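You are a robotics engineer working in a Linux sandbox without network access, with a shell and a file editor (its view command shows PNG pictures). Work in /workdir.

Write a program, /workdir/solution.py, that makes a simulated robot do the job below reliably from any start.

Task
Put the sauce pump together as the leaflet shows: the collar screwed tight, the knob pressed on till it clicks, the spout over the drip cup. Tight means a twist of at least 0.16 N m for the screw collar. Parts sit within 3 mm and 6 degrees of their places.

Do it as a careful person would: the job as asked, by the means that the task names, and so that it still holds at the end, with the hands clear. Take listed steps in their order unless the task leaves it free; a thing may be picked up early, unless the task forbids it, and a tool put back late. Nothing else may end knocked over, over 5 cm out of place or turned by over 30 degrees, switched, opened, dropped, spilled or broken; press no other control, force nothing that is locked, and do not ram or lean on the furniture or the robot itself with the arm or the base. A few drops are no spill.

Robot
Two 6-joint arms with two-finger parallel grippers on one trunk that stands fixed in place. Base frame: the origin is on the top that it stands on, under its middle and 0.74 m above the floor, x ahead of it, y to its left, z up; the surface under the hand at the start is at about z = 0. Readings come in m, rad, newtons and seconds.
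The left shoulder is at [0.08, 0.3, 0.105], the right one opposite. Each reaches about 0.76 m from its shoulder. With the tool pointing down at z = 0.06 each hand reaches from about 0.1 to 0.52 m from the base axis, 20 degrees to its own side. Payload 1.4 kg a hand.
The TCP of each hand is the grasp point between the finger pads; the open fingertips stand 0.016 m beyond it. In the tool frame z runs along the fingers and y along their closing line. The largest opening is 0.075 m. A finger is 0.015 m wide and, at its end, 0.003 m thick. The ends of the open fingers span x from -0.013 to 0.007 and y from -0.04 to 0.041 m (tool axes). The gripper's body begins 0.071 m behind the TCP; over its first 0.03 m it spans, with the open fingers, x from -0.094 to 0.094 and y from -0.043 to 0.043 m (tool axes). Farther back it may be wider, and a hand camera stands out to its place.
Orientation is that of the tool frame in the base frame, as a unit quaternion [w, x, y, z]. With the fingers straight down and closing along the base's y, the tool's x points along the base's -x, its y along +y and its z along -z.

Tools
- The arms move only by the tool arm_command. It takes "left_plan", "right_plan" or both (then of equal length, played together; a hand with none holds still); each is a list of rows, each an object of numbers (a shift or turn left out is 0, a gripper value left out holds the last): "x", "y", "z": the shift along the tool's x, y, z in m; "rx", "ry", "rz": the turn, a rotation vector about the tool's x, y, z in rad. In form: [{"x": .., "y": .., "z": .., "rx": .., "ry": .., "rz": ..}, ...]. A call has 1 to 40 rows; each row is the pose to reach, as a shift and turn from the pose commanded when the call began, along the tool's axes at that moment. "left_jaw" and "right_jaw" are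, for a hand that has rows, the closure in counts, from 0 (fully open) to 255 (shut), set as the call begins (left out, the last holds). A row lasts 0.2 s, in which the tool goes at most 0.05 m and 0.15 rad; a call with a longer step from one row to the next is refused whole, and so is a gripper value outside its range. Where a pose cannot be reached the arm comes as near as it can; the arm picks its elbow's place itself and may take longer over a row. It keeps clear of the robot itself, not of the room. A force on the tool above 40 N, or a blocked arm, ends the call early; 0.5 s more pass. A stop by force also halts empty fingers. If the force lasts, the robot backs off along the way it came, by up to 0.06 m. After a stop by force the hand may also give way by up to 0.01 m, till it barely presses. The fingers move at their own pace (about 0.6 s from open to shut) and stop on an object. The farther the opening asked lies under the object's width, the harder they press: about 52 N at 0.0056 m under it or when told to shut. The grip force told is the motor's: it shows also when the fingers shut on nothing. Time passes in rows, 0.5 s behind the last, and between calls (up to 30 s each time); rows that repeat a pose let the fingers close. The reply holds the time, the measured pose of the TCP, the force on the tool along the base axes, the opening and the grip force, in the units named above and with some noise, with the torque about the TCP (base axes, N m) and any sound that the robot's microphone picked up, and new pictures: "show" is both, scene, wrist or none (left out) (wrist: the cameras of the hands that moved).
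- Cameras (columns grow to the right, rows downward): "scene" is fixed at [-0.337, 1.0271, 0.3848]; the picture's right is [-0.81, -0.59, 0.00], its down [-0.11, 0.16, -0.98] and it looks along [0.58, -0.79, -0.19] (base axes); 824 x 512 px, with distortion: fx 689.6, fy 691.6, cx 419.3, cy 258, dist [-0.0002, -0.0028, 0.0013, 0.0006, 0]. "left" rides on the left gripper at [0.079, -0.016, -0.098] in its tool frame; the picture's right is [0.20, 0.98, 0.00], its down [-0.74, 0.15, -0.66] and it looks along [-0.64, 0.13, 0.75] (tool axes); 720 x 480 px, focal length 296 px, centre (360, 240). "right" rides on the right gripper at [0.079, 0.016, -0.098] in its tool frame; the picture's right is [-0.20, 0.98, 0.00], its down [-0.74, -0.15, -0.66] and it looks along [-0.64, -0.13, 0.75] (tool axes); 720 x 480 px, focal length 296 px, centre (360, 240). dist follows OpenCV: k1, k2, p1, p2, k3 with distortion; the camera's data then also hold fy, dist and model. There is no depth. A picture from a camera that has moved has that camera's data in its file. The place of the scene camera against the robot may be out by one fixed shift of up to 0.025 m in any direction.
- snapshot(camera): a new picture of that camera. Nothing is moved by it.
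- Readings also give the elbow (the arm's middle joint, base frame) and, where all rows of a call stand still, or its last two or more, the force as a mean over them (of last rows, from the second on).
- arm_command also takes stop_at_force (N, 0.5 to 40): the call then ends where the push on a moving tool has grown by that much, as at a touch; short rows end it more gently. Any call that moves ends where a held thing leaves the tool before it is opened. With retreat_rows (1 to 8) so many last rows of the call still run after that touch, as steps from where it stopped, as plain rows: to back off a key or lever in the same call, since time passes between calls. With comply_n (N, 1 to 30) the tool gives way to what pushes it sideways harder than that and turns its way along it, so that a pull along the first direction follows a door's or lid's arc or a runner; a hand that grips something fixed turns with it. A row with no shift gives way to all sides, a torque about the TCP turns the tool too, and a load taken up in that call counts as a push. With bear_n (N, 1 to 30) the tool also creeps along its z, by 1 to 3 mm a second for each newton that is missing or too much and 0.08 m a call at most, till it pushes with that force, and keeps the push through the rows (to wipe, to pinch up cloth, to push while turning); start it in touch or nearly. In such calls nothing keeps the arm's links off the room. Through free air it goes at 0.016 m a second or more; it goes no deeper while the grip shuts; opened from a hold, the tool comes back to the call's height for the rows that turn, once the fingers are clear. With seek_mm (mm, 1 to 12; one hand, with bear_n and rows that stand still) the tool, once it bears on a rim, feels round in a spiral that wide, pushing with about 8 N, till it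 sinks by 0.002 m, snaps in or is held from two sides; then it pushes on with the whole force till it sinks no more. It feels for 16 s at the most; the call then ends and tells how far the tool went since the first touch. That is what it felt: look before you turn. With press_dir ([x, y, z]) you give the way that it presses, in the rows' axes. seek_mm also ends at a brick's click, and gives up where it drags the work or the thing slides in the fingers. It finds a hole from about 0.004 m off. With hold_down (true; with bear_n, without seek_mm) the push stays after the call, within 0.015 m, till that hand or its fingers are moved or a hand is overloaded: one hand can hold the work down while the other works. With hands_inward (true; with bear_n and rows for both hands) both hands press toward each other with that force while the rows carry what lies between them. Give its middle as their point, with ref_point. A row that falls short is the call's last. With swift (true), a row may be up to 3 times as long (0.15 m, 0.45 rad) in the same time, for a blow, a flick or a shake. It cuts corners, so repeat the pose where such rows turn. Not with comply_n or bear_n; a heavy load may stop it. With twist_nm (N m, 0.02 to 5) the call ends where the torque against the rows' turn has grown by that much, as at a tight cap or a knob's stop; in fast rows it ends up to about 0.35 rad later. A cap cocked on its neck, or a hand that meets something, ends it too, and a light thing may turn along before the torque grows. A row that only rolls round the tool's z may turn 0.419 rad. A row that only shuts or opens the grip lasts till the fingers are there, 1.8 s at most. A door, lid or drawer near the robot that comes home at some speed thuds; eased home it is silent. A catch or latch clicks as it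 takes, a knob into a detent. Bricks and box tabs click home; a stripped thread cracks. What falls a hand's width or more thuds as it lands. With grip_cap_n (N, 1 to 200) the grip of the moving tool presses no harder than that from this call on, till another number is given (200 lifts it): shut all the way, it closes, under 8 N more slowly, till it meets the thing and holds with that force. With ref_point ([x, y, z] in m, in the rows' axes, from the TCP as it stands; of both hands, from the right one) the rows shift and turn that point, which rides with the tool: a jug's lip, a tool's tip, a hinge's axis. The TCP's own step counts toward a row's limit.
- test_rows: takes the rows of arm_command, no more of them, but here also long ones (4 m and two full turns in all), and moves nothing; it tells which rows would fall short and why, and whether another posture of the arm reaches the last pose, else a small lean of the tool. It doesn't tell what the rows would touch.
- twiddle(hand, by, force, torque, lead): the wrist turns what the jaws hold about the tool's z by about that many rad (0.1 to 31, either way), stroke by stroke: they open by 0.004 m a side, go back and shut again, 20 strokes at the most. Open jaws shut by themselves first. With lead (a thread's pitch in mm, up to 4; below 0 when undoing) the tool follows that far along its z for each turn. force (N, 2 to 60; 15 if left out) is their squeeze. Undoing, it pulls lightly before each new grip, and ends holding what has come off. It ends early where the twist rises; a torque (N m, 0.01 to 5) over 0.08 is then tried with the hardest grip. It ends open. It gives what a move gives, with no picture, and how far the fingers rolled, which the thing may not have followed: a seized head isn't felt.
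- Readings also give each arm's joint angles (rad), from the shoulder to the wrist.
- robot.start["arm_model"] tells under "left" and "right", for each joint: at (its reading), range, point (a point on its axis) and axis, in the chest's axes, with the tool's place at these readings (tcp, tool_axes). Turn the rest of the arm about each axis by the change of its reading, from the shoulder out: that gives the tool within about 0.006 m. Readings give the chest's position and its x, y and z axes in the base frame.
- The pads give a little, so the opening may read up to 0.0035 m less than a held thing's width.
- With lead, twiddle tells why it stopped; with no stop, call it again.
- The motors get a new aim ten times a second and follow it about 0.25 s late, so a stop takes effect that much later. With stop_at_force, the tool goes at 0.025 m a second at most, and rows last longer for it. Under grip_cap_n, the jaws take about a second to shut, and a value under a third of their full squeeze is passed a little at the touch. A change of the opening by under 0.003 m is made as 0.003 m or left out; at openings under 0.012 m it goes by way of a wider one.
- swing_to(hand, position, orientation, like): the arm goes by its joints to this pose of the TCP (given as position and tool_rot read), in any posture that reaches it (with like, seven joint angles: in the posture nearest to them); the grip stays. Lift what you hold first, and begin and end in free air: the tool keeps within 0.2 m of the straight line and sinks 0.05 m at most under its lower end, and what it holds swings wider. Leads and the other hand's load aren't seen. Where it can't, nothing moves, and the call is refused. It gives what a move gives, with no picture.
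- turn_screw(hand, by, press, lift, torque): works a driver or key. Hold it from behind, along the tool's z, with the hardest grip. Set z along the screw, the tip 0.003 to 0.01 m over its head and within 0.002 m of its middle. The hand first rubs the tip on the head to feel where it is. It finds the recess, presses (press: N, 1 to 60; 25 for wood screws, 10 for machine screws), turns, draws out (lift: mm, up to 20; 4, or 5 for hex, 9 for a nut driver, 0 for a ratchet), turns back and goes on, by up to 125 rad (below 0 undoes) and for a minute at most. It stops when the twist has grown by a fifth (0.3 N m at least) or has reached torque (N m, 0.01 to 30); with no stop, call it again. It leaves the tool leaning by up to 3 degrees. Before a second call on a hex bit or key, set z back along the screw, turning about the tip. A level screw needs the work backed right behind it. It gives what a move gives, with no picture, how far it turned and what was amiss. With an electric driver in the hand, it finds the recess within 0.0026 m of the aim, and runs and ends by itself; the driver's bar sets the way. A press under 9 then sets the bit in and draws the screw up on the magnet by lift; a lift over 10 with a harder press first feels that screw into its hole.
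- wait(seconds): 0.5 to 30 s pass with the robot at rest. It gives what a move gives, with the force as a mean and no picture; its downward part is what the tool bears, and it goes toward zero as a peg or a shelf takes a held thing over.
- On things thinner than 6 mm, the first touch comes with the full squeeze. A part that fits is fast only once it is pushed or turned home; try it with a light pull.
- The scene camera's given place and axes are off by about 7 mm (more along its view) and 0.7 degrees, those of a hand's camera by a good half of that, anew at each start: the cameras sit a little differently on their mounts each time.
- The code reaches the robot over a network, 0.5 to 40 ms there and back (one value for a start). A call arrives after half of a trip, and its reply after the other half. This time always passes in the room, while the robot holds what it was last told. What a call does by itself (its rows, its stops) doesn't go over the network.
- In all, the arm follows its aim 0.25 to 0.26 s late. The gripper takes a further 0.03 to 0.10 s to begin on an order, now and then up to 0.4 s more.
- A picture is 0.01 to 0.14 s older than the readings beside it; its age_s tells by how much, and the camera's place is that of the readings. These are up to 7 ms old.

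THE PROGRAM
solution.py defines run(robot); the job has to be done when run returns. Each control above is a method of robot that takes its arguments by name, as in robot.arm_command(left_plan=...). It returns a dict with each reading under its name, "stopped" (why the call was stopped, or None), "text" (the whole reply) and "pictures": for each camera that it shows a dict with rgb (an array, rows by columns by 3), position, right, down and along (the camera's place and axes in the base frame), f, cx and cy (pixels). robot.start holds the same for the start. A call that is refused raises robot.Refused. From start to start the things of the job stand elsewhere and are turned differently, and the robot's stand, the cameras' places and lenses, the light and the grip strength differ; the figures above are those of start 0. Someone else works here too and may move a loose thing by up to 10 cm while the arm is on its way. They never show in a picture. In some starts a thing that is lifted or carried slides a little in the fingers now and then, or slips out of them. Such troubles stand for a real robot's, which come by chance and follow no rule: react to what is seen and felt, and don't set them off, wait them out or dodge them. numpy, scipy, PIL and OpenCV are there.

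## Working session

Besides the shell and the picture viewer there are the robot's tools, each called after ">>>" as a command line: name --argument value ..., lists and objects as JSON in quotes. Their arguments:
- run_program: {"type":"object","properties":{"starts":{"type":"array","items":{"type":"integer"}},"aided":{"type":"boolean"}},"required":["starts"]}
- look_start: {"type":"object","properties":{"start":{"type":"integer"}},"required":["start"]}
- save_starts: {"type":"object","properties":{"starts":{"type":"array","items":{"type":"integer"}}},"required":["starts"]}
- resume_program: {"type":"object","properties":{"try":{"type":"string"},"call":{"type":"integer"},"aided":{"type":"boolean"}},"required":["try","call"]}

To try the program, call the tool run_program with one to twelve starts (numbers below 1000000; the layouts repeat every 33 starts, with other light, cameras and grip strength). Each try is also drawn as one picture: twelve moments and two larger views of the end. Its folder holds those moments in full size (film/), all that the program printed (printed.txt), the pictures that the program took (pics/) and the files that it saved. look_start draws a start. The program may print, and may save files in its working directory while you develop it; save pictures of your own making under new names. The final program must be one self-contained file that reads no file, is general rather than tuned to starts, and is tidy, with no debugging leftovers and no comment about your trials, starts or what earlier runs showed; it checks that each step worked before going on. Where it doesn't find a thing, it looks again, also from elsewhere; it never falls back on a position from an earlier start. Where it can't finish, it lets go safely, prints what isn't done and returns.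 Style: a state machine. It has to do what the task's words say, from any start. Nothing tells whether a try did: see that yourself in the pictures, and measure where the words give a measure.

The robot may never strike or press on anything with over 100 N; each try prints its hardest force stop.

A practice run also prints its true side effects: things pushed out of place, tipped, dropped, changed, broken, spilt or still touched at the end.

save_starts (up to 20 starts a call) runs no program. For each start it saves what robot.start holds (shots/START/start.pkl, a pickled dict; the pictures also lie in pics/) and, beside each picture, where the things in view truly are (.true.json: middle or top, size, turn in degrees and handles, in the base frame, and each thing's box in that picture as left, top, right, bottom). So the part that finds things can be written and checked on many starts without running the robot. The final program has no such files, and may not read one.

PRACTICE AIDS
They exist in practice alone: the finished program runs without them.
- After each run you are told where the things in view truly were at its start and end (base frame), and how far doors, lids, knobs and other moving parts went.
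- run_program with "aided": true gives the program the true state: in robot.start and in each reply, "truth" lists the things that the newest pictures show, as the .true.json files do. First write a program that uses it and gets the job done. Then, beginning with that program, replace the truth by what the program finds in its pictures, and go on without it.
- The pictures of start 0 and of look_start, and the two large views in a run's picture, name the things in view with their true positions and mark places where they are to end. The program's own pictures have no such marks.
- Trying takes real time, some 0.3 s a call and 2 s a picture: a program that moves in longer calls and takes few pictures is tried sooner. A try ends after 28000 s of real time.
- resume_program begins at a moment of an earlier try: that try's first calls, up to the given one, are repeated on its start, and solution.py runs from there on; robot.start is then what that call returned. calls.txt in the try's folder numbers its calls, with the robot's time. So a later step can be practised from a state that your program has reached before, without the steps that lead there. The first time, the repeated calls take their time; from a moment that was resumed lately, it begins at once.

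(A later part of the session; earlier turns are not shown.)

```bash
cd /workdir/dev/src; cat h_room.py i_planner.py
```

```text
# ---------------------------------------------------------------------------
# Room: what the arms must keep clear of, and routes between two postures.
# ---------------------------------------------------------------------------

MARGIN = 22 * MM
AROUND_THINGS = 0.17
FINGER_BALLS = np.array([(x, radius + aside, z, radius) for z, radius, aside, xs in (
    (14.7, 1.5, 0, (-6, 0, 5.8)), (8, 2, 0, (-8, -1, 5)), (0, 2.5, 0, (-13, -4, 5)), (-9, 3.5, 0, (-19, -7, 4)),
    (-20, 5.5, 0, (-27, -12, 3)), (-33, 8, 0, (-40, -20, 1)), (-48, 12, 1, (-58, -30, -2)), (-60, 11, 3, (-85,)))
    for x in xs]) * MM
PALM_BALLS = np.array([(x, y, -76, 14) for x in (-84, -57, -30, -3) for y in (-54, -18, 0, 18, 54)]
                      + [(-45, 0, -108, 40), (15, 0, -112, 16), (45, -8, -112, 14), (82, -16, -112, 21)]) * MM
LINK_BALLS = [(link, np.array([x, 0, z]) * MM, radius * MM) for link, x, z, radius in (
    (0, 2, -76, 50), (0, 15, -10, 52), (1, 20, 48, 45), (1, 20, 125, 40), (1, 20, 190, 45), (1, 20, 264, 52),
    (2, 70, 310, 50), (2, 135, 324, 38), (2, 200, 324, 38), (2, 265, 324, 48), (3, 339, 360, 46), (4, 355, 324, 44))]


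def outward(arm, point):
    return np.arctan2(*(point - arm.chain.root)[1::-1])


def ring_posture(arm, bearing, radius, height, tilt, roll=0.0, lean=0.0):
    """A posture round the arm's own foot; angles are in degrees and mirrored for the right arm."""
    bearing, roll, lean = arm.chain.sign * DEG * np.array([bearing, roll, lean])
    rotation = tool_rotation(bearing, tilt * DEG) @ about(EX, lean) @ about(EZ, roll)
    place = arm.chain.root * [1, 1, 0] + [radius * np.cos(bearing), radius * np.sin(bearing), height]
    return arm.joints_for(pose(place, rotation))


def ease(q):
    """The room that postures leave to the joints' ends and to the stretched elbow."""
    return np.minimum(joint_room(q), np.nan_to_num(q[..., 2] - 0.55))


def apart(a, a_radii, b, b_radii, least=-1.0):
    """The clearance between sets of balls, as far as they are over some size."""
    a, a_radii, b, b_radii = (a[:, a_radii > least], a_radii[a_radii > least],
                              b[:, b_radii > least], b_radii[b_radii > least])
    squares = (a ** 2).sum(2)[..., None] + (b ** 2).sum(2)[:, None] - 2 * a @ np.swapaxes(b, 1, 2)
    return (np.sqrt(np.abs(squares)) - a_radii[:, None] - b_radii).min((1, 2))


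@functools.lru_cache(maxsize=None)
def load_balls(shape):
    balls = np.r_[np.c_[shape.points, np.abs(shape.radii)], np.pad(np.concatenate(shape.hulls), ((0, 0), (0, 1)))]
    balls = balls[np.argsort(-np.linalg.norm(balls[:, :3] - shape.middle, axis=1) - balls[:, 3])]
    return balls[np.unique(np.floor(balls[:, :3] / (shape.reach / 2.5)), axis=0, return_index=True)[1]]


class Room:
    """Walls are not seen: the arms keep to where the robot stands and where things of the job are."""

    def __init__(self, belief):
        self.belief = belief
        self.ground = [(x, y) for x in (-0.25, 0.5) for y in (-0.41, 0.41)]
        for arm in belief.arms.values():
            centres, radii = self.balls(arm, arm.joints()[None], arm.opening)
            for centre, radius in zip(centres[0], radii):
                self.widen(centre, radius)

    def widen(self, centre, radius):
        points = np.r_[self.ground, centre[:2] + radius * about(EZ, np.arange(8) * np.pi / 4)[:, :2, 0]]
        hull = ConvexHull(points)
        self.ground, self.fence = points[hull.vertices], hull.equations

    def open_up(self):
        for body in self.belief.known():
            if body.name != "leaflet":
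                self.widen(moved(body.world(), body.shape.middle[None])[0], AROUND_THINGS)

    @staticmethod
    def hand_balls(arm, opening):
        fingers = FINGER_BALLS + [0, opening / 2, 0, 0]
        return np.r_[fingers, fingers * [1, -1, 1, 1], PALM_BALLS * [1, arm.chain.sign, 1, 1]]

    def balls(self, arm, q, opening, load=None):
        """The balls that make up an arm in some postures: its links, its hand and its load."""
        links, hand = [arm.foot() @ link for link in arm.chain.links(q)], self.hand_balls(arm, opening)
        if load is not None:
            balls = load_balls(load.shape)
            hand = np.r_[hand, np.c_[moved(load.pose, balls[:, :3]), balls[:, 3]]]
        centres = [moved(links[link], (arm.chain.root + centre)[None]) for link, centre, _ in LINK_BALLS]
        return (np.concatenate(centres + [moved(links[-1] @ arm.chain.tool, hand[:, :3])], axis=1),
                np.r_[[radius for _, _, radius in LINK_BALLS], hand[:, 3]])

    @staticmethod
    def gap(centres, radii, shape, place):
        """The clearance between a shape and each set of balls, as far as it is under 40 mm."""
        local = moved(inverse(place), centres.reshape(-1, 3)).reshape(centres.shape)
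        gaps = np.maximum(shape.low - local, local - shape.high).max(2) - radii
        rows, columns = np.nonzero(gaps < 0.04)
        for first in range(0, len(rows), 8000):
            some = rows[first:first + 8000], columns[first:first + 8000]
            gaps[some] = np.maximum(gaps[some], shape.distance(local[some]) - radii[some[1]])
        return gaps.min(1)

    def clearances(self, arm, q, opening, load=None, near=(), without=(), alone=False):
        """For each posture, the clearance from the table and the near things, and that from all else."""
        if len(q) > 600:
            return np.concatenate([self.clearances(arm, q[k:k + 600], opening, load, near, without, alone)
                                   for k in range(0, len(q), 600)], axis=1)
        all_centres, all_radii = self.balls(arm, q, opening, load)
        centres, radii, hand = all_centres[:, 5:], all_radii[5:], slice(len(LINK_BALLS), None)
        close = (centres[..., 2] - radii).min(1)
        far = np.minimum(MARGIN - ((centres[..., :2] @ self.fence[:, :2].T + self.fence[:, 2]).max(2) + radii).max(1),
                         self.gap(centres, radii, TRUNK, np.eye(4)))
        for body in self.belief.known():
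            if not body.rests_on(arm) and body not in without:
                gaps = self.gap(centres, radii, body.shape, body.world())
                close, far = (np.minimum(close, gaps), far) if body in near else (close, np.minimum(far, gaps))
        far = np.minimum(far, apart(all_centres[:, hand], all_radii[hand], all_centres[:, :5], all_radii[:5] - 5 * MM))
        other = self.belief.other(arm)
        others, other_radii = self.balls(other, other.joints()[None], other.opening, self.belief.held(other))
        some = slice(2 if alone else None)
        return np.array([close, np.minimum(far, apart(centres, radii, others[:, some], other_radii[some], 5 * MM))])

    def raised(self, arm, q):
        """Postures above this one, leant outward or drawn in as far as the height needs."""
        tool, high = arm.tool_at(q), ring_posture(arm, 0, 0.25, 0.28, 30)
        way = about(EZ, outward(arm, tool[:3, 3]))
        tools = np.array([pose(tool[:3, 3] + way @ [-back, 0, up], turn(-lean * DEG * way[:, 1]) @ tool[:3, :3])
                          for up, lean in ((0.025, 0), (0.03, 8), (0.06, 0), (0.06, 15), (0.1, 10), (0.1, 25),
                                           (0.15, 20), (0.15, 35), (0.2, 40)) for back in (-0.06, 0, 0.05, 0.12)])
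        blends = [q + part * (high - q) * [0, 1, 1, 1, 1, 0] for part in (0.3, 0.6, 1)]
        postures = np.r_[q[None], arm.joints_for(tools), blends]
        return postures[np.r_[True, ease(postures[1:]) > 0.03]]

    def routes(self, arm, goal, opening):
        """Ways to a posture, each as the postures to pass; the short and clear ones come first."""
        start, load = arm.joints(), self.belief.held(arm)
        ends = np.array([start, goal])
        end_places, end_gaps = arm.tool_at(ends)[:, :3, 3], self.clearances(arm, ends, opening, load).min(0)

        def lack(a, b):
            count = int(np.max(np.abs(b - a) @ [0.4, 0.4, 0.4, 0.25, 0.2, 0.12]) / 0.025) + 3
            q = (a[:, None] + np.linspace(0, 1, count)[:, None] * (b - a)[:, None]).reshape(-1, 6)
            away = np.linalg.norm(arm.tool_at(q)[:, None, :3, 3] - end_places, axis=2)
            need = np.minimum((end_gaps - MM + 0.3 * away).min(1), MARGIN)
            return (need - self.clearances(arm, q, opening, load).min(0)).reshape(len(a), -1).max(1).clip(0)

        def length(a, b):
            return np.linalg.norm((b - a) * [1, 1, 1, 0.6, 0.6, 0.3], axis=-1)

        if not lack(ends[:1], ends[1:])[0]:
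            yield [goal]
        stops = []
        for end in ends:
            postures = self.raised(arm, end)
            stops.append((postures, lack(np.tile(end, (len(postures), 1)), postures)))
        (firsts, first_lack), (lasts, last_lack) = stops
        i, j = np.indices((len(firsts), len(lasts))).reshape(2, -1)
        lacks = np.maximum(first_lack[i], last_lack[j])
        lengths = 1.2 * (length(start, firsts[i]) + length(lasts[j], goal)) + length(firsts[i], lasts[j])
        order, fair = np.argsort(lengths + 300 * lacks), []
        for some in (order[:20], order[20:100], order[100:500:5]):
            if len(some):
                lacks[some] = np.maximum(lacks[some], lack(firsts[i[some]], lasts[j[some]]))
                yield from ([firsts[i[k]], lasts[j[k]], goal] for k in some[lacks[some] == 0][:4])
                fair += [k for k in some if 0 < lacks[k] < 0.5 * MARGIN]
        yield from ([firsts[i[k]], lasts[j[k]], goal] for k in sorted(fair, key=lambda k: lacks[k])[:4])


# ---------------------------------------------------------------------------
# Planner: which hand takes a part, and how, so that it can also put it in.
# ---------------------------------------------------------------------------

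HOVER = 6 * MM
STANDOFF = 45 * MM
ROD_TIP = 85 * MM * EZ
ROUND = (0,)
ACROSS = (90, 270)


def holds(points, azimuths, width, depths=(0, 4, 7, 10), tilts=np.arange(-45, 61, 7.5), leans=(0,), cost=0.0):
    """Ways to hold a part: the tool's pose on it, the width between the pads, and a cost.

    The pads meet the part at a point that lies some depth beyond the TCP.
    """
    found = []
    for point, azimuth, depth, tilt, lean in itertools.product(points, azimuths, depths, tilts, leans):
        rotation = about(EY, lean * DEG) @ tool_rotation(azimuth * DEG, tilt * DEG)
        price = cost + 0.6 * (depth / 10) ** 2 + ((tilt - 5) / 35) ** 2 + (lean / 35) ** 2
        found.append((pose((np.array(point) - depth * rotation[:, 2]) * MM, rotation), width * MM, price))
    return found


class Step:
    """One step of the leaflet. Lengths are in millimetres.

    seat: where the part ends on its carrier. entry: how far above that it first meets the opening.
    drops: how far above the seat the hand may let go. key: how far above it a square key enters.
    over_rod: it is threaded over the plunger's rod.
    """

    def __init__(self, name, carrier, seat, entry, drops, squeeze, ways, key=0, over_rod=False):
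        self.name, self.carrier, self.over_rod = name, carrier, over_rod
        self.seat, self.entry, self.drops = pose(np.array(seat) * MM), entry * MM, np.array(drops) * MM
        self.squeeze, self.key = squeeze, key * MM
        self.grips, self.widths, self.costs = (np.array(column) for column in zip(*ways))
        period = KINDS[name].period or 15 * DEG
        self.twins = pose(rotation=about(EZ, np.arange(round(2 * np.pi / period)) * period))


STEPS = [
    Step("cup", "base", (0, -66.7, 12.8), 5.4, (0, 1.5), 30,
         holds([(0, 0, 15)], (90,), 57.5, (8, 10, 12)) + holds([(0, 0, 15)], (0,), 49.2, (8, 11), cost=0.3)
         + holds([(0, -12, 15), (0, 12, 15)], (90,), 57.5, (8, 11), cost=0.8)),
    Step("jar", "base", (0, 30, 12.8), 24.2, (0,), 30,
         holds([(0, 0, 80)], (90,), 57.8, (0,)) + holds([(0, y, z) for y in (-20, 0, 20) for z in (65, 88)],
                                                       (90,), 57.8, (0,), cost=0.5)),
    Step("lid", "jar", (0, 0, 92), 8, (0, 2, 3.5, 5), 40, holds([(0, 0, 11)], ACROSS, 58, (10, 11.5, 13))),
    Step("barrel", "lid", (0, 22, -72), 86, (0, 3, 5, 6.5), 50,
         holds([(0, 0, 89)], range(0, 90, 15), 48, (10, 11.5, 13)), key=10),
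    Step("ball", "barrel", (0, 0, 8), 96, (96, 98), 20, holds([(0, 0, 8)], ROUND, 15.6, (9.5, 11, 12.5))),
    Step("spring", "barrel", (0, 0, 20), 84, (38, 44, 50, 58, 66), 15,
         holds([(0, 0, 50), (0, 0, 40)], ROUND, 22.6, (0, 6, 10))
         + holds([(0, 0, 50), (0, 0, 31)], ROUND, 22.6, (3, 7), (-90, -75, -60, 45, 60, 75, 90), cost=0.3)),
    Step("plunger", "barrel", (0, 0, 80), 24, (0,), 40, holds([(0, 0, 62), (0, 0, 46)], ROUND, 10, (0,))),
    Step("collar", "barrel", (0, 0, 98), 67, (0,), 50, holds([(0, 0, 10)], ROUND, 42, (8, 9.5, 11)), over_rod=True),
    Step("ring", "collar", (0, 0, 17.5), 55, (0, 10, 20), 20,
         holds([(0, 0, 7.5)], ROUND, 25.7, (10, 11.5, 13)), over_rod=True),
    Step("knob", "plunger", (0, 0, 78), 7, (0,), 50, holds([(0, 0, 19.5)], ROUND, 39.2), over_rod=True),
    Step("spout", "lid", (0, -34, -72), 86, (0,), 50,
         holds([(0, 0, 108)], range(0, 360, 15), 12, (0, 5), np.arange(0, 76, 7.5))
         + holds([(0, -16, 132), (0, -34, 132)], ACROSS, 12, (0,), np.arange(-45, 46, 15), range(-45, 46, 15), 0.5),
         key=10),
]


def spare(width):
    """How wide the fingers open round a part."""
    return min(width + 22 * MM, WIDEST)


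class Plan:
    """One carry: the hand, its grip on the part, and the part's twin pose that it takes hold of."""

    def __init__(self, cost, arm, grip, width, twin, relay=None):
        self.cost, self.arm, self.grip, self.width, self.twin, self.relay = cost, arm, grip, width, twin, relay


class Goal:
    """Where a carried part is to go. Heights count from its seat there, and drop is that of letting go."""

    def __init__(self, carrier, seat, twin, entry, drop=0.0, key=0.0, rod=None):
        self.carrier, self.seat, self.twin, self.drop, self.key, self.rod = carrier, seat, twin, drop, key, rod
        self.entry = entry if rod is None else self.tip()[2] - self.home()[2, 3]

    def tip(self):
        return moved(self.rod.world(), ROD_TIP[None])[0]

    def home(self):
        return self.seat if self.carrier is None else self.carrier.world() @ self.seat

    def place(self, height):
        """The part's pose at some height; near the tip of a leaning rod, it is over that tip."""
        home = self.home()
        place = shifted(pose(home[:3, 3], about(EZ, yaw_of(home)) if self.rod else home[:3, :3]) @ self.twin, height * EZ)
        if self.rod:
            share = np.clip(1 + (height - self.entry + 6 * MM) / 0.02, 0, 1)
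            place[:2, 3] += share * (self.tip() - place[:3, 3])[:2]
        return place


class Planner:
    def __init__(self, belief, room):
        self.belief, self.room, self.bodies = belief, room, belief.bodies

    def seat(self, step):
        return self.bodies[step.carrier].world() @ step.seat

    def assembly(self):
        return [body for body in self.belief.known() if body.name == "base" or body.rests_on(self.bodies["base"])]

    def rise(self, body, place):
        """How far a part must go straight up to come free."""
        holder = self.bodies["holder"]
        x, y, _ = (inverse(holder.world()) @ place)[:3, 3] if holder.known() else (1, 1, 1)
        return (62 if body.name == "spout" else 30 if abs(x) < 0.11 and abs(y) < 0.04 else 18) * MM

    def prices(self, arm, body, grips, widths, places, rise, near, exact=True):
        """What it costs to hold a part with each grip at each place, to come and go, and to lift it."""
        tools = places[None] @ grips[:, None]
        q = arm.joints_for(np.array([tools, shifted(tools, rise / 2 * EZ), shifted(tools, rise * EZ),
                                     tools @ pose(-STANDOFF / 2 * EZ), tools @ pose(-STANDOFF * EZ)]))
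        room = ease(q).min(0)
        prices = np.where(room > 0.025, 3 * np.clip(1 - room / 0.15, 0, 1) ** 2, np.inf)
        prices += np.nan_to_num(0.1 * q[0, ..., 5] ** 2 + 0.5 * (q[0, ..., 4] - np.pi / 2) ** 2
                                + 1.5 * np.clip(1.2 - q[0, ..., 2], 0, 1))
        for width in np.unique(widths) if exact else ():
            i, j = np.nonzero(np.isfinite(prices) & (widths == width)[:, None])
            for stage, opening in ((0, spare(width)), (0, width), (1, width), (2, width), (3, spare(width)),
                                   (4, spare(width))):
                if len(i):
                    close, far = self.room.clearances(arm, q[stage, i, j], opening, None, near, [body], alone=True)
                    price = np.where((close > MM) & (far > 4 * MM), 0.8 * np.clip(1 - far / 0.02, 0, 1) ** 2
                                     + 0.15 * np.clip(1 - close / 0.004, 0, 1), np.inf)
                    prices[i, j] += price
                    i, j = i[np.isfinite(price)], j[np.isfinite(price)]
        return prices

    def fitting(self, arm, step):
        """The cost of each grip, without those in which the hand meets the part amiss."""
        costs, shape = step.costs.copy(), KINDS[step.name].shape
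        for width in np.unique(step.widths):
            for opening, back in ((width + 3 * MM, 0), (spare(width), STANDOFF / 3), (spare(width), STANDOFF / 1.5)):
                balls, some = self.room.hand_balls(arm, opening), np.flatnonzero(step.widths == width)
                centres = moved(step.grips[some], balls[:, :3] - back * EZ)
                costs[some[self.room.gap(centres, balls[:, 3], shape, np.eye(4)) < 0.7 * MM]] = np.inf
        return costs

    def twins(self, step):
        if step.name == "spring":
            return np.r_[step.twins, step.twins @ pose((0, 0, 0.062), about(EX, np.pi))]
        return step.twins

    def resting(self, arm, step, grips, widths, place, exact=True):
        """The prices of holding a part that rests at a place, for each grip and twin."""
        body = self.bodies[step.name]
        near = [each for each in self.belief.known() if each.name == "holder"]
        return self.prices(arm, body, grips, widths, place @ self.twins(step), self.rise(body, place), near, exact)

    def seating(self, arm, step, grips, widths):
        """The prices of putting a part in, for each grip, twin and drop."""
        places, near = self.seat(step) @ self.twins(step), self.assembly()
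        return np.stack([self.prices(arm, self.bodies[step.name], grips, widths, shifted(places, drop * EZ),
                                     step.entry + HOVER + 8 * MM - drop, near) + 0.25 * k
                         for k, drop in enumerate(step.drops)], axis=2)

    def relays(self, body):
        """Where a part may be put down on its way: a free spot, or for the spout its socket."""
        yaws = np.arange(0, body.kind.period or 1e-3, 30 * DEG)
        if body.name == "spout":
            return [self.bodies["holder"].world() @ upright(*SOCKET, yaw) for yaw in yaws]
        spots = np.array(list(itertools.product(np.arange(0.14, 0.46, 0.03), np.arange(-0.42, 0.43, 0.03), [0.005])))
        things = [(each.shape, each.world()) for each in self.belief.known() if each is not body] + [(TRUNK, np.eye(4))]
        gaps = np.min([self.room.gap(spots[:, None], np.zeros(1), *thing) for thing in things], axis=0)
        radius = np.linalg.norm(np.concatenate(body.shape.hulls)[:, :2], axis=1).max()
        return [upright(x, y, 0, yaw) @ rest for x, y, _ in spots[gaps > radius + 0.025]
                for rest in body.kind.rests for yaw in (yaws if rest is STANDING else np.arange(4) * np.pi / 4)]

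    def plans(self, step):
        """The ways to bring a part on, the best first: straight to its seat, or else by way of a relay."""
        body, twins, takes, puts, plans = self.bodies[step.name], self.twins(step), [], [], []
        for arm in self.belief.arms.values():
            costs = self.fitting(arm, step)
            grips, widths, costs = (column[np.isfinite(costs)] for column in (step.grips, step.widths, costs))
            take, put = self.resting(arm, step, grips, widths, body.world()), self.seating(arm, step, grips, widths)
            total = costs + take.min(1) + put.min((1, 2))
            plans += [Plan(total[k], arm, grips[k], widths[k], twins[take[k].argmin()])
                      for k in np.argsort(total)[:12] if np.isfinite(total[k])]
            for ends, prices in ((takes, take.min(1)), (puts, put.min((1, 2)))):
                best = [k for k in np.argsort(costs + prices)[:40] if np.isfinite(prices[k])]
                if best:
                    ends.append((arm, grips[best], widths[best], (costs + prices)[best], take[best].argmin(1)))
        if takes and puts and min([plan.cost for plan in plans], default=np.inf) > 4:
            def via(place, ends, exact):
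                return [costs + self.resting(arm, step, grips, widths, place, exact).min(1)
                        for arm, grips, widths, costs, _ in ends]

            def rough(place):
                return sum(min(map(min, via(place, ends, False))) for ends in (takes, puts))

            places = self.relays(body)
            for place in sorted(places[::len(places) // 150 + 1], key=rough)[:12]:
                onward = min(map(min, via(place, puts, True)))
                for (arm, grips, widths, _, twin), prices in zip(takes, via(place, takes, True)):
                    k = prices.argmin()
                    if np.isfinite(prices[k] + onward):
                        plans.append(Plan(prices[k] + onward + 2.5, arm, grips[k], widths[k], twins[twin[k]], place))
        return sorted(plans, key=lambda plan: plan.cost)

    def sweep(self, arm, body, opening):
        """How far the hand can turn about a seated part's axis: clockwise (below zero) and back."""
        axis, angles = pose(body.world()[:3, 3]), np.arange(-240, 241, 5) * DEG
        q = arm.joints_for(axis @ pose(rotation=about(EZ, angles)) @ inverse(axis) @ arm.world())
        fine = ease(q) > min(0.06, ease(arm.joints()) - 0.01)
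        fine[fine] = self.room.clearances(arm, q[fine], opening, near=self.assembly())[1] > 8 * MM
        return angles[~fine & (angles < 0)].max(initial=angles[0]) + 5 * DEG, \
            angles[~fine & (angles > 0)].min(initial=angles[-1]) - 5 * DEG

    def goals(self, arm, step, plan):
        """Where the part in a hand may go from there, the best first."""
        body, twins, found = self.bodies[step.name], self.twins(step), []
        rod = self.bodies["plunger"] if step.over_rod else None
        for extra, grip in ((0, inverse(body.pose)), (20, plan.twin @ plan.grip)):
            grips, widths = grip[None], np.array([plan.width])
            if plan.relay is None:
                prices = self.seating(arm, step, grips, widths)[0]
                found += [(prices[k, j] + extra, Goal(self.bodies[step.carrier], step.seat, twins[k], step.entry,
                                                      step.drops[j], step.key, rod))
                          for k, j in zip(*np.nonzero(np.isfinite(prices)))]
            else:
                prices = self.resting(arm, step, grips, widths, plan.relay)[0]
                holder = self.bodies["holder"] if step.name == "spout" else None
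                seat = plan.relay if holder is None else inverse(holder.world()) @ plan.relay
                found += [(prices[k] + extra, Goal(holder, seat, twins[k], 0.05 if holder else 0.0))
                          for k in np.flatnonzero(np.isfinite(prices))]
        return [goal for _, goal in sorted(found, key=lambda each: each[0])]
```

```bash
cd /workdir/dev/src; cat j_hands.py k_job.py; cat ../hooks.py ../devrun.py ../mk.py
```

```text
# ---------------------------------------------------------------------------
# Hands: travelling, looking, and bringing the tool to a pose by eye.
# ---------------------------------------------------------------------------

BACK_OFF = np.array([6, 7, 9, 12, 8, 12]) * 1e-3
SLIDES = (spread([1.5, 0.2, 1.5], [0.7, 3, 0.7]), spread([5, 0.3, 5], [2, 9, 3]))
NO_WRENCH = np.zeros(6)
LOOKOUTS = [(bearing, *ring, roll) for bearing in range(-90, 91, 12) for roll in (-90, -45, 0, 45, 90)
            for ring in ((0.22, 0.225, 18), (0.25, 0.27, 28), (0.31, 0.23, 23), (0.36, 0.26, 32), (0.43, 0.24, 35))]
PARKS = [(bearing, *ring) for bearing in range(-30, 91, 10) for ring in ((0.2, 0.26, 27), (0.27, 0.28, 31))]


def push(force, point):
    """The wrench of a force that acts at a point."""
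    return np.r_[force, np.cross(point, force)]


def middle_of(body):
    return moved(body.world(), body.shape.middle[None])[0]


class Hands:
    def __init__(self, robot):
        self.belief = Belief(robot.start)
        self.driver, self.room = Driver(robot, self.belief), Room(self.belief)
        self.lenses = {arm: Picture(robot.start["pictures"][side], arm) for side, arm in self.belief.arms.items()}

    def clear(self, arm, postures, opening, least):
        """Which postures are in easy reach and at some distance from everything."""
        fine = ease(postures) > 0.03
        fine[fine] = self.room.clearances(arm, postures[fine], opening, self.belief.held(arm)).min(0) > least
        return fine

    def travel(self, arm, goal, opening=None, back_off=None):
        """Go to a posture by a clear way, if need be by way of a small step back from it."""
        ending = [] if back_off is None else [goal]
        for route in self.room.routes(arm, goal + back_off if ending else goal, max(arm.opening, opening or 0)):
            if self.driver.allows(arm, route + ending):
                self.driver.follow(arm, route + ending, pause=bool(ending), opening=opening)
                return
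        raise NoWay("no clear way")

    def slide(self, arm, tool, wrench=None, speed=0.03, **options):
        """Bring the tool straight to a pose."""
        count = int(np.linalg.norm(step_between(arm.world(), tool) * [1, 1, 1, 0.1, 0.1, 0.1]) / 0.008) + 1
        self.driver.follow(arm, arm.joints_for(between(arm.world(), tool, count)), speed / 0.21, wrench, **options)

    def rise(self, arm):
        """Leave a place about which nothing is known, upward and leaning outward as the height needs."""
        tool = arm.world()
        across = about(EZ, outward(arm, tool[:3, 3]))[:, 1]
        tools = [pose(tool[:3, 3] + up * EZ, turn(-lean * DEG * across) @ tool[:3, :3])
                 for up, lean in ((0.025, 3), (0.05, 9), (0.085, 17), (0.12, 25))]
        self.driver.follow(arm, arm.joints_for(np.array(tools)))
        self.driver.pin(arm)

    def make_way(self, arm, postures):
        """Park the other arm where it is well clear of some postures of this one."""
        other = self.belief.other(arm)
        centres, radii = self.room.balls(arm, np.concatenate([self.room.raised(arm, q)[::4] for q in postures]), WIDEST)
        parks = np.array([other.joints()] + [ring_posture(other, *park) for park in PARKS])
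        parks = parks[np.r_[True, self.clear(other, parks[1:], other.opening, MARGIN)]]
        gaps = np.array([apart(centres, radii, *self.room.balls(other, q[None], other.opening), 9 * MM).min()
                         for q in parks])
        merits = np.minimum(gaps, 0.1) - 0.01 * np.abs(parks - parks[0]).max(1) + 0.015 * (np.arange(len(parks)) == 0)
        if merits.argmax():
            self.travel(other, parks[merits.argmax()])

    def sights(self, arm, postures, points):
        """How much of some points the camera would see from each posture."""
        lens, local = self.lenses[arm], moved(inverse(arm.camera_at(postures)), points)
        pixels = lens.project(local)
        columns, rows = np.moveaxis(np.clip(pixels, 0, lens.size - 1).astype(int), -1, 0)
        return ((local[..., 2] > 0.05) & lens.inside(pixels, 15) & (lens.hand[rows, columns] == 0)).mean(1)

    def look(self, arm, *wanted):
        """Take a picture and learn from the things near by. Tells how well the wanted ones fit."""
        self.picture, load, fits = self.driver.picture(arm), self.belief.held(arm), {}
        eye = arm.camera_at(arm.joints())[:3, 3]
        if load is None and arm.opening > WIDEST - MM:
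            self.belief.observe_fingers(self.picture)
        for body in sorted(self.belief.known(), key=lambda each: (each is not load, -each.shape.reach)):
            if body is load:
                self.belief.loosen(body, carried(body.pose, SLIDES[0] / 100))
                fits[body] = self.belief.fit(self.picture, body, [carried(body.pose, slide) for slide in SLIDES])
            elif body in wanted:
                leeway = resting_doubt(body.world(), 6, 6) if body.carrier is None else spread([2, 2, 4], 3)
                fits[body] = self.belief.fit(self.picture, body, [leeway])
            elif body.name != "leaflet" and np.linalg.norm(middle_of(body) - eye) < 0.33:
                fits[body] = self.belief.fit(self.picture, body)
        return fits

    def look_round(self, place, reach, count):
        """Pictures of the table round a place, from several sides."""
        points = np.array([(*place + reach * np.array(way), 0.02) for way in itertools.product((-0.7, 0, 0.7), repeat=2)])
        options = []
        for arm in self.belief.arms.values():
            postures = np.array([ring_posture(arm, *lookout) for lookout in LOOKOUTS])
            postures = postures[self.clear(arm, postures, arm.opening, MARGIN)]
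            eyes = arm.camera_at(postures)[:, :3, 3]
            merits = self.sights(arm, postures, points) / np.linalg.norm(eyes - points[4], axis=1)
            merits *= 1.0 if self.belief.held(arm) is None else 0.3
            options += zip(merits, itertools.repeat(arm), postures, eyes)
        pictures, been = [], []
        for merit, arm, q, eye in sorted(options, key=lambda option: -option[0]):
            if len(pictures) < count and all(np.linalg.norm(eye - other) > 0.07 for other in been):
                with contextlib.suppress(NoWay):
                    self.travel(arm, q)
                    self.look(arm)
                    pictures.append(self.picture)
                    been.append(eye)
        return pictures

    @staticmethod
    def back_off(arm, tool, way):
        """A small step of each joint, against the way it turns when the tool goes on from a pose."""
        change = arm.joints_for(shifted(tool, 0.01 * way)) - arm.joints_for(tool)
        return -np.where(np.abs(change) > 1e-3, np.sign(change), 1) * BACK_OFF

    def come_near(self, arm, tool, way, opening, body, above=0.0):
        """Go to a safe posture near a tool pose, with the hand over some height and a thing in sight."""
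        goal, width = arm.joints_for(tool), opening or arm.opening
        postures = np.r_[self.room.raised(arm, goal),
                         arm.joints_for(np.array([shifted(tool, -back * way) for back in (0.015, 0.03, 0.05, 0.08)]))]
        postures = postures[self.clear(arm, postures, width, 8 * MM)]
        if not len(postures):
            raise NoWay("no room to come near")
        gaps = self.room.clearances(arm, postures, width, self.belief.held(arm)).min(0)
        tools = arm.tool_at(postures)
        costs = (np.linalg.norm(tools[:, :3, 3] - tool[:3, 3], axis=1) + 0.1 * np.abs(postures - goal).max(1)
                 + 12 * (MARGIN - gaps).clip(0) + 3 * (above - tools[:, 2, 3]).clip(0)
                 - 0.2 * self.sights(arm, postures, moved(body.world(), body.kind.core)))
        for k in np.argsort(costs)[:4]:
            with contextlib.suppress(NoWay):
                return self.travel(arm, postures[k], opening, self.back_off(arm, tool, way))
        raise NoWay("no clear way")

    def align(self, arm, goal, way, wanted, tolerance, point=np.zeros(3)):
        """Bring the tool to goal(), which may change with each look, ready to go on along a way.

        Each joint arrives turning as it will go on, so that its friction is the same each time.
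        """
        back_off = self.back_off(arm, goal(), way)
        for attempt in range(7):
            q = arm.joints_for(goal())
            if np.abs(q - arm.joints()).max() > 0.08:
                self.travel(arm, q, back_off=back_off)
            else:
                self.driver.follow(arm, [q + back_off, q], pause=True)
            fits = self.look(arm, *wanted)
            miss = moved(arm.world(), point[None])[0] - moved(goal(), point[None])[0]
            aside, askew = np.linalg.norm(np.cross(miss, way)), np.linalg.norm(step_between(arm.world(), goal())[3:])
            print(f"   align {miss / MM} {askew / DEG:.1f}", {b.name: round(float(f.quality), 2) for b, f in fits.items() if f.count})
            if not all(fits[body].good for body in wanted) or (aside < tolerance * (1 + attempt / 4)
                                                                and askew < 1.2 * DEG * (1 + attempt / 4)):
                break
        return fits


# ---------------------------------------------------------------------------
# The job: a state machine. Each state is a method that returns the next one.
# ---------------------------------------------------------------------------

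SURVEYS = [
    [(0, 0.25, 0.27, 28, 0), (-25, 0.25, 0.27, 28, 0), (-50, 0.25, 0.27, 28, 0), (-74, 0.24, 0.27, 28, 0),
     (-80, 0.3, 0.23, 22, -105), (-72, 0.22, 0.225, 18, -80), (-50, 0.22, 0.225, 18, -55),
     (-45, 0.28, 0.23, 22, 70), (-35, 0.33, 0.25, 30, 35, 12), (-28, 0.22, 0.225, 18, -85),
     (0, 0.22, 0.225, 18, -110), (-3, 0.28, 0.23, 22, -78), (-3, 0.22, 0.225, 18, -45)],
    [(18, 0.22, 0.225, 18, -80), (40, 0.22, 0.225, 18, -80), (65, 0.22, 0.225, 18, -80), (70, 0.23, 0.27, 28, 0),
     (45, 0.23, 0.27, 28, 0), (20, 0.25, 0.27, 28, 0), (-12, 0.3, 0.25, 28, -25), (-38, 0.3, 0.25, 28, -30),
     (-62, 0.3, 0.25, 28, -25), (-85, 0.27, 0.25, 28, -50), (-65, 0.28, 0.225, 20, 50), (-20, 0.25, 0.225, 20, 95),
     (5, 0.26, 0.225, 20, 60)],
]
TRIES = 8


class Job:
    def __init__(self, robot):
        self.hands = Hands(robot)
        self.belief, self.driver, self.room = self.hands.belief, self.hands.driver, self.hands.room
        self.bodies, self.planner = self.belief.bodies, Planner(self.belief, self.room)
        self.steps, self.tries, self.surveys, self.pictures = list(STEPS), 0, 0, []
        self.plan = self.goal = self.lost = None

    step = property(lambda self: self.steps[0])
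    part = property(lambda self: self.bodies[self.step.name])
    arm = property(lambda self: self.plan.arm)

    def run(self):
        state = self.begin
        while state is not None:
            print(f"{self.driver.reply['clock']:.0f} #{self.driver.robot.n} {state.__name__}")
            try:
                state = state()
            except Trouble as trouble:
                print(f"{self.step.name}: {trouble}")
                state = None

    def begin(self):
        for arm in self.belief.arms.values():
            self.hands.rise(arm)
        return self.survey

    def survey(self):
        """Look over the table, and find in the pictures what is not yet found."""
        for arm in self.belief.arms.values():
            for entry in SURVEYS[self.surveys % len(SURVEYS)]:
                q = ring_posture(arm, *entry)
                if self.hands.clear(arm, q[None], arm.opening, 0.015)[0]:
                    with contextlib.suppress(NoWay):
                        self.hands.travel(arm, q)
                        self.hands.look(arm)
                        self.pictures.append(self.hands.picture)
        if not self.surveys:
            self.belief.calibrate(self.pictures)
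        self.surveys += 1
        search, base = Search(self.belief, self.pictures[-40:]), self.bodies["base"]
        for body in self.bodies.values():
            if not body.known():
                search.find(body, *((base.world()[:2, 3], 0.55) if base.known() else (np.zeros(2), 1.0)))
        self.room.open_up()
        missing = [body.name for body in self.bodies.values() if not body.known()]
        if missing:
            print("Not yet found:", ", ".join(missing))
            return self.survey if self.surveys < 3 else None
        return self.choose

    def choose(self):
        """Pick the hand and the grip for the next part."""
        plans = self.planner.plans(self.step)
        if not plans:
            raise Trouble("no hand can bring it in")
        self.plan = plans[0]
        print(f"  {self.step.name} {self.arm.side} cost {self.plan.cost:.1f} tilt "
              f"{np.arccos(-self.grip()[2, 2]) / DEG:.0f} relay {self.plan.relay is not None}")
        return self.approach

    def grip(self):
        return self.part.world() @ self.plan.twin @ self.plan.grip

    def standoff(self):
        return self.grip() @ pose(-STANDOFF * EZ)

    def approach(self):
        """Look at the part from close by, then bring the open fingers before it."""
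        arm, part = self.arm, self.part
        self.hands.make_way(arm, [arm.joints_for(self.standoff())])
        top = moved(part.world(), np.concatenate(part.shape.hulls))[:, 2].max()
        self.hands.come_near(arm, self.standoff(), self.grip()[:3, 2], spare(self.plan.width), part, top + 0.035)
        if not self.hands.look(arm, part)[part].good:
            raise Trouble("lost")
        if not self.hands.align(arm, self.standoff, self.grip()[:3, 2], [part], 1.2 * MM)[part].good:
            raise Trouble("lost")
        return self.grasp

    def grasp(self):
        """Bring the fingers round the part and shut them."""
        arm, part = self.arm, self.part
        self.hands.slide(arm, self.grip(), speed=0.05)
        for _ in range(3):
            self.hands.look(arm, part)
            miss = step_between(arm.world(), self.grip())
            print("   at grip", miss[:3] / MM, miss[3:] / DEG)
            if np.abs(miss[:3]).max() < 1.5 * MM:
                break
            self.hands.slide(arm, self.grip())
        self.rise = self.planner.rise(part, part.world())
        self.belief.hand_over(part, arm)
        self.driver.stay(arm, 3, opening=0.0, grip_cap_n=self.step.squeeze)
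        print("   opening", arm.opening / MM, self.plan.width / MM, self.driver.reply[f"{arm.side}_grasp_force"])
        if not -5 * MM < arm.opening - self.plan.width < 2.5 * MM:
            raise Trouble("the fingers did not shut on it")
        self.belief.centre(part, (self.plan.twin @ self.plan.grip)[:3, 3])
        return self.lift

    def lift(self):
        self.hands.slide(self.arm, shifted(self.arm.world(), self.rise * EZ), speed=0.05)
        fit = self.hands.look(self.arm, self.part)[self.part]
        print("   held", step_between(inverse(self.plan.twin @ self.plan.grip), self.part.pose) / np.repeat([MM, DEG], 3), fit.quality)
        return self.carry

    def tool_for(self, height):
        return self.goal.place(height) @ inverse(self.part.pose)

    def hover(self):
        return self.tool_for(self.goal.entry + HOVER)

    def carry(self):
        """Bring the part over its goal."""
        arm = self.arm
        for self.goal in self.planner.goals(arm, self.step, self.plan)[:4]:
            with contextlib.suppress(NoWay):
                self.hands.make_way(arm, [arm.joints_for(self.hover())])
                self.hands.come_near(arm, self.hover(), -EZ, None, self.goal.carrier or self.part)
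                self.hands.look(arm, self.part)
                return self.insert
        raise Trouble("no way to its place")

    def offset(self):
        """Where the part is against its seat: the shift, and the turn in the table's axes."""
        place, home = self.part.world(), self.goal.place(0.0)
        return place[:3, 3] - home[:3, 3], turn_vector(place[:3, :3] @ home[:3, :3].T)

    def lower(self, height, speed, straight=False, **options):
        """Lower the part to some height. Tells whether it got there without bearing on anything."""
        arm, before = self.arm, self.offset()[0][2]
        tool = shifted(arm.world(), (height - before) * EZ) if straight else self.tool_for(height)
        try:
            self.hands.slide(arm, tool, NO_WRENCH, speed, **options)
        except Stopped as stop:
            print("   ", stop)
        shift, turned = self.offset()
        bearing = self.driver.force(arm)[2] - self.free_force
        print(f"   to {height / MM:.1f}:", shift / MM, turned / DEG, f"{bearing:.1f} N")
        return bearing < 6 and shift[2] < height + 2 * MM

    def enter(self, height):
        """From just over an opening at some height, go slowly a little way into it."""
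        self.lower(height + 1.5 * MM, 0.005, straight=True)
        self.lower(max(height - 2.5 * MM, self.goal.drop - MM), 0.003, straight=True)
        fits = self.hands.look(self.arm, self.part)
        shift, turned = self.offset()
        print("   seen", shift / MM, turned / DEG, {b.name: round(float(f.quality), 2) for b, f in fits.items() if f.count})
        return self.driver.force(self.arm)[2] - self.free_force < 5 or height < 2 * MM

    def insert(self):
        arm, goal = self.arm, self.goal
        for attempt in range(5):
            self.hands.align(arm, self.hover, -EZ, [self.part], 0.4 * MM, self.part.pose[:3, 3])
            self.free_force = self.driver.force(arm)[2]
            if self.enter(goal.entry):
                break
            self.hands.slide(arm, shifted(arm.world(), 0.01 * EZ), NO_WRENCH)
        else:
            raise Trouble("it does not go in")
        if goal.key:
            self.lower(goal.key + 4 * MM, 0.015, stop_at_force=12)
            for attempt in range(5):
                self.hands.look(arm, self.part)
                self.lower(goal.key + 4 * MM, 0.01)
                if self.enter(goal.key):
                    break
                self.lower(goal.key + 6 * MM, 0.01)
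        if self.offset()[0][2] > goal.drop + 8 * MM:
            self.lower(goal.drop + 5 * MM, 0.012, stop_at_force=12)
        for _ in range(8):
            if not self.lower(max(self.offset()[0][2] - 2.5 * MM, goal.drop if goal.drop else -0.02), 0.005) or (
                    goal.drop and self.offset()[0][2] < goal.drop + MM):
                break
            if self.driver.force(arm)[2] - self.free_force > 2.5:
                break
        self.hands.look(arm, self.part)
        print("   down", *(x / y for x, y in zip(self.offset(), (MM, DEG))))
        if self.plan.relay is None and self.step.name == "collar":
            return self.screw
        if self.plan.relay is None and self.step.name == "knob":
            return self.press
        return self.release

    def screw(self):
        arm, part, total = self.arm, self.part, 0.0
        for stroke in range(30):
            low, high = self.planner.sweep(arm, part, 0.06)
            print("   sweep", low / DEG, high / DEG)
            axis, start = pose(self.goal.home()[:3, 3]), arm.world()
            turned = lambda angle: axis @ pose(rotation=about(EZ, angle)) @ inverse(axis) @ start
            peak = 0
            for angle in np.arange(0, low, -3 * DEG)[1:]:
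                tool = turned(angle)
                tool[2, 3] = arm.world()[2, 3]
                self.hands.slide(arm, tool, push(-5 * EZ, axis[:3, 3]), 0.005)
                lag = arm.aim - arm.reading - arm.sag - arm.sides * FRICTION
                rate = (arm.joints_for(turned(angle - 0.01)) - arm.joints_for(turned(angle))) / 0.01
                twist = (STIFFNESS * lag * rate)[3:].sum()
                print(f"   {(total + angle) / DEG:.0f} z {self.offset()[0][2] / MM:.1f} twist {twist:.2f}", self.driver.reply[f"{arm.side}_ft_torque"], self.driver.force(arm), lag * 1e3)
                peak = twist
                if twist > 0.3:
                    break
            total += angle
            self.hands.look(arm, part, self.bodies["base"])
            print("   base yaw", yaw_of(self.bodies["base"].world()) / DEG, self.offset()[0] / MM)
            if peak > 0.3:
                return self.release
            self.hands.slide(arm, arm.world(), NO_WRENCH)
            self.driver.stay(arm, 3, opening=0.058)
            z = arm.world()[2, 3]
            tools = np.array([turned(a) for a in np.linspace(angle, high, 12)[1:]])
            tools[:, 2, 3] = z
            self.driver.follow(arm, arm.joints_for(tools), 0.45)
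            self.driver.stay(arm, 3, opening=0.0)
        raise Trouble("never tight")

    def press(self):
        arm, start = self.arm, self.arm.world()
        for force in (3, 5, 7, 9, 11, 13, 15, 17, 19, 21, 23, 25, 27):
            for _ in range(3):
                tool = shifted(start, (arm.world()[2, 3] - start[2, 3]) * EZ)
                self.hands.slide(arm, tool, push(-force * EZ, self.part.world()[:3, 3]), 0.005)
                print(f"   press {force}", *(x / y for x, y in zip(self.offset(), (MM, DEG))), self.driver.force(arm), [l for l in self.driver.reply["text"].splitlines() if "sound" in l or "click" in l])
                if "click" in self.driver.reply["text"]:
                    self.hands.look(arm, self.part)
                    self.hands.slide(arm, start, NO_WRENCH, 0.01)
                    return self.release
        self.hands.slide(arm, start, NO_WRENCH, 0.01)
        return self.release

    def release(self):
        arm, part, goal = self.arm, self.part, self.goal
        self.hands.slide(arm, arm.world(), NO_WRENCH)
        self.driver.stay(arm, 3, opening=spare(self.plan.width))
        self.belief.put(part, goal.carrier, goal.seat, spread([0.7, 0.7, 0.4], [0.4, 0.4, 1.2])
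                        if part.name not in ("spring", "plunger", "collar", "ring", "knob") else spread([0.7, 0.7, 6], [2, 2, 0.1]))
        self.hands.slide(arm, arm.world() @ pose(-STANDOFF * EZ), speed=0.05)
        return self.check

    def check(self):
        fit = self.hands.look(self.arm, self.part)[self.part]
        print("   seated", step_between(self.goal.seat, self.part.pose) / np.repeat([MM, DEG], 3), fit.quality, fit.count)
        if self.plan.relay is None:
            self.steps.pop(0)
        return self.choose if self.steps and self.step.name != STOP else None


def run(robot):
    Job(robot).run()
import pickle as _pk, time as _time, traceback as _tb, resource as _rs
np.set_printoptions(precision=2,suppress=True,linewidth=170)
cv2.setNumThreads(1)
def _strip(r):
    r=dict(r);r['pictures']={k:{a:b for a,b in p.items() if a!='rgb'} for k,p in r.get('pictures',{}).items()};return r
class Recorder:
    def __init__(s,robot):
        s._r=robot;s.start=robot.start;s.Refused=robot.Refused;s.f=open('log.pkl','wb');s.n=0;s.truth={};s._put('start',{},robot.start)
    def _put(s,name,k,r):
        _pk.dump((name,k,_strip(r)),s.f);s.f.flush()
        for t in r.get('truth') or []: s.truth[t['name'].split()[-1]]=t
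    def __getattr__(s,name):
        def f(**k):
            r=getattr(s._r,name)(**k);s.n+=1;s._put(name,k,r);return r
        return f
import sys as _sys, glob as _glob, os as _os
_look=Hands.look;_choose=Job.choose
def _state(B):
    cov,err,bodies=B.saved()
    return cov.astype(np.float32),err,[(getattr(c,'name',None) or getattr(c,'side',None),p) for c,p in bodies],[(a.reading,a.opening,a.aim,a.sag,a.sides) for a in B.arms.values()]
_lf=open('looks.pkl','wb');_sf=open('states.pkl','wb')
def _logged(self,arm,*wanted):
    before=_state(self.belief);fits=_look(self,arm,*wanted)
    _pk.dump((self.driver.robot.n,arm.side,[b.name for b in wanted],before,(None,)+_state(self.belief)[1:]),_lf);_lf.flush()
    return fits
def choose(self):
    _pk.dump((self.driver.robot.n,len(self.steps),(self.belief.covariance,)+_state(self.belief)[1:]),_sf);_sf.flush();return _choose(self)
Hands.look=_logged;Job.choose=choose
def _all(path):
    f=open(path,'rb');out=[]
    while True:
        try: out.append(_pk.load(f))
        except EOFError: return out
def _job(robot):
    """a fresh job, or the one of resume.txt (RUN CALL) if the try is resumed"""
    if robot.start.get('clock',1)==0: return Job(Recorder(robot))
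    run,n=open('/workdir/dev/resume.txt').read().split();d=_glob.glob(f'/workdir/runs/{run}*')[0];n=int(n)
    L=_all(d+'/log.pkl');st=dict(L[0][2]);st['pictures']={c:dict(p,rgb=np.zeros((480,720,3),np.uint8)) for c,p in st['pictures'].items()}
    class P:
        start=st;Refused=robot.Refused
        def __getattr__(s,k): return getattr(robot,k)
    job=Job(Recorder(P()));B=job.belief
    if _os.path.exists(d+'/states.pkl'): _,left,(cov,err,bodies,arms)=[x for x in _all(d+'/states.pkl') if x[0]==n][0]
    else: left=11;cov,err,bodies,arms=[x for x in _all(d+'/looks.pkl') if x[0]==n][0][3]
    B.restore((cov.astype(float),err,[(B.bodies.get(c) or B.arms.get(c),p) for c,p in bodies]))
    for a,x in zip(B.arms.values(),arms): a.reading,a.opening,a.aim,a.sag,a.sides=x;a.aim_known=True
    job.room.open_up();job.steps=job.steps[-left:];job.surveys=1;job.begin=job.choose
    return job
STOP=None
def run(robot):
    t=_time.process_time()
    try: main(_job(robot))
    except Exception: _tb.print_exc(file=_sys.stdout)
    print('cpu %.0f s, %d MB'%(_time.process_time()-t,_rs.getrusage(0).ru_maxrss//1024))
def main(job): job.run()
import glob,sys
src=''.join(open(f).read() for f in sorted(glob.glob('/workdir/dev/src/*.py'))).rstrip()+'\n'
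open('/workdir/dev/sol.py','w').write(src)
if len(sys.argv)>1:
    tail='' if sys.argv[1]=='final' else "\n\nexec(open('/workdir/dev/hooks.py').read())\n"+''.join(open(f'/workdir/dev/{n}.py').read() for n in sys.argv[2:])
    open('/workdir/solution.py','w').write(src+tail)
```

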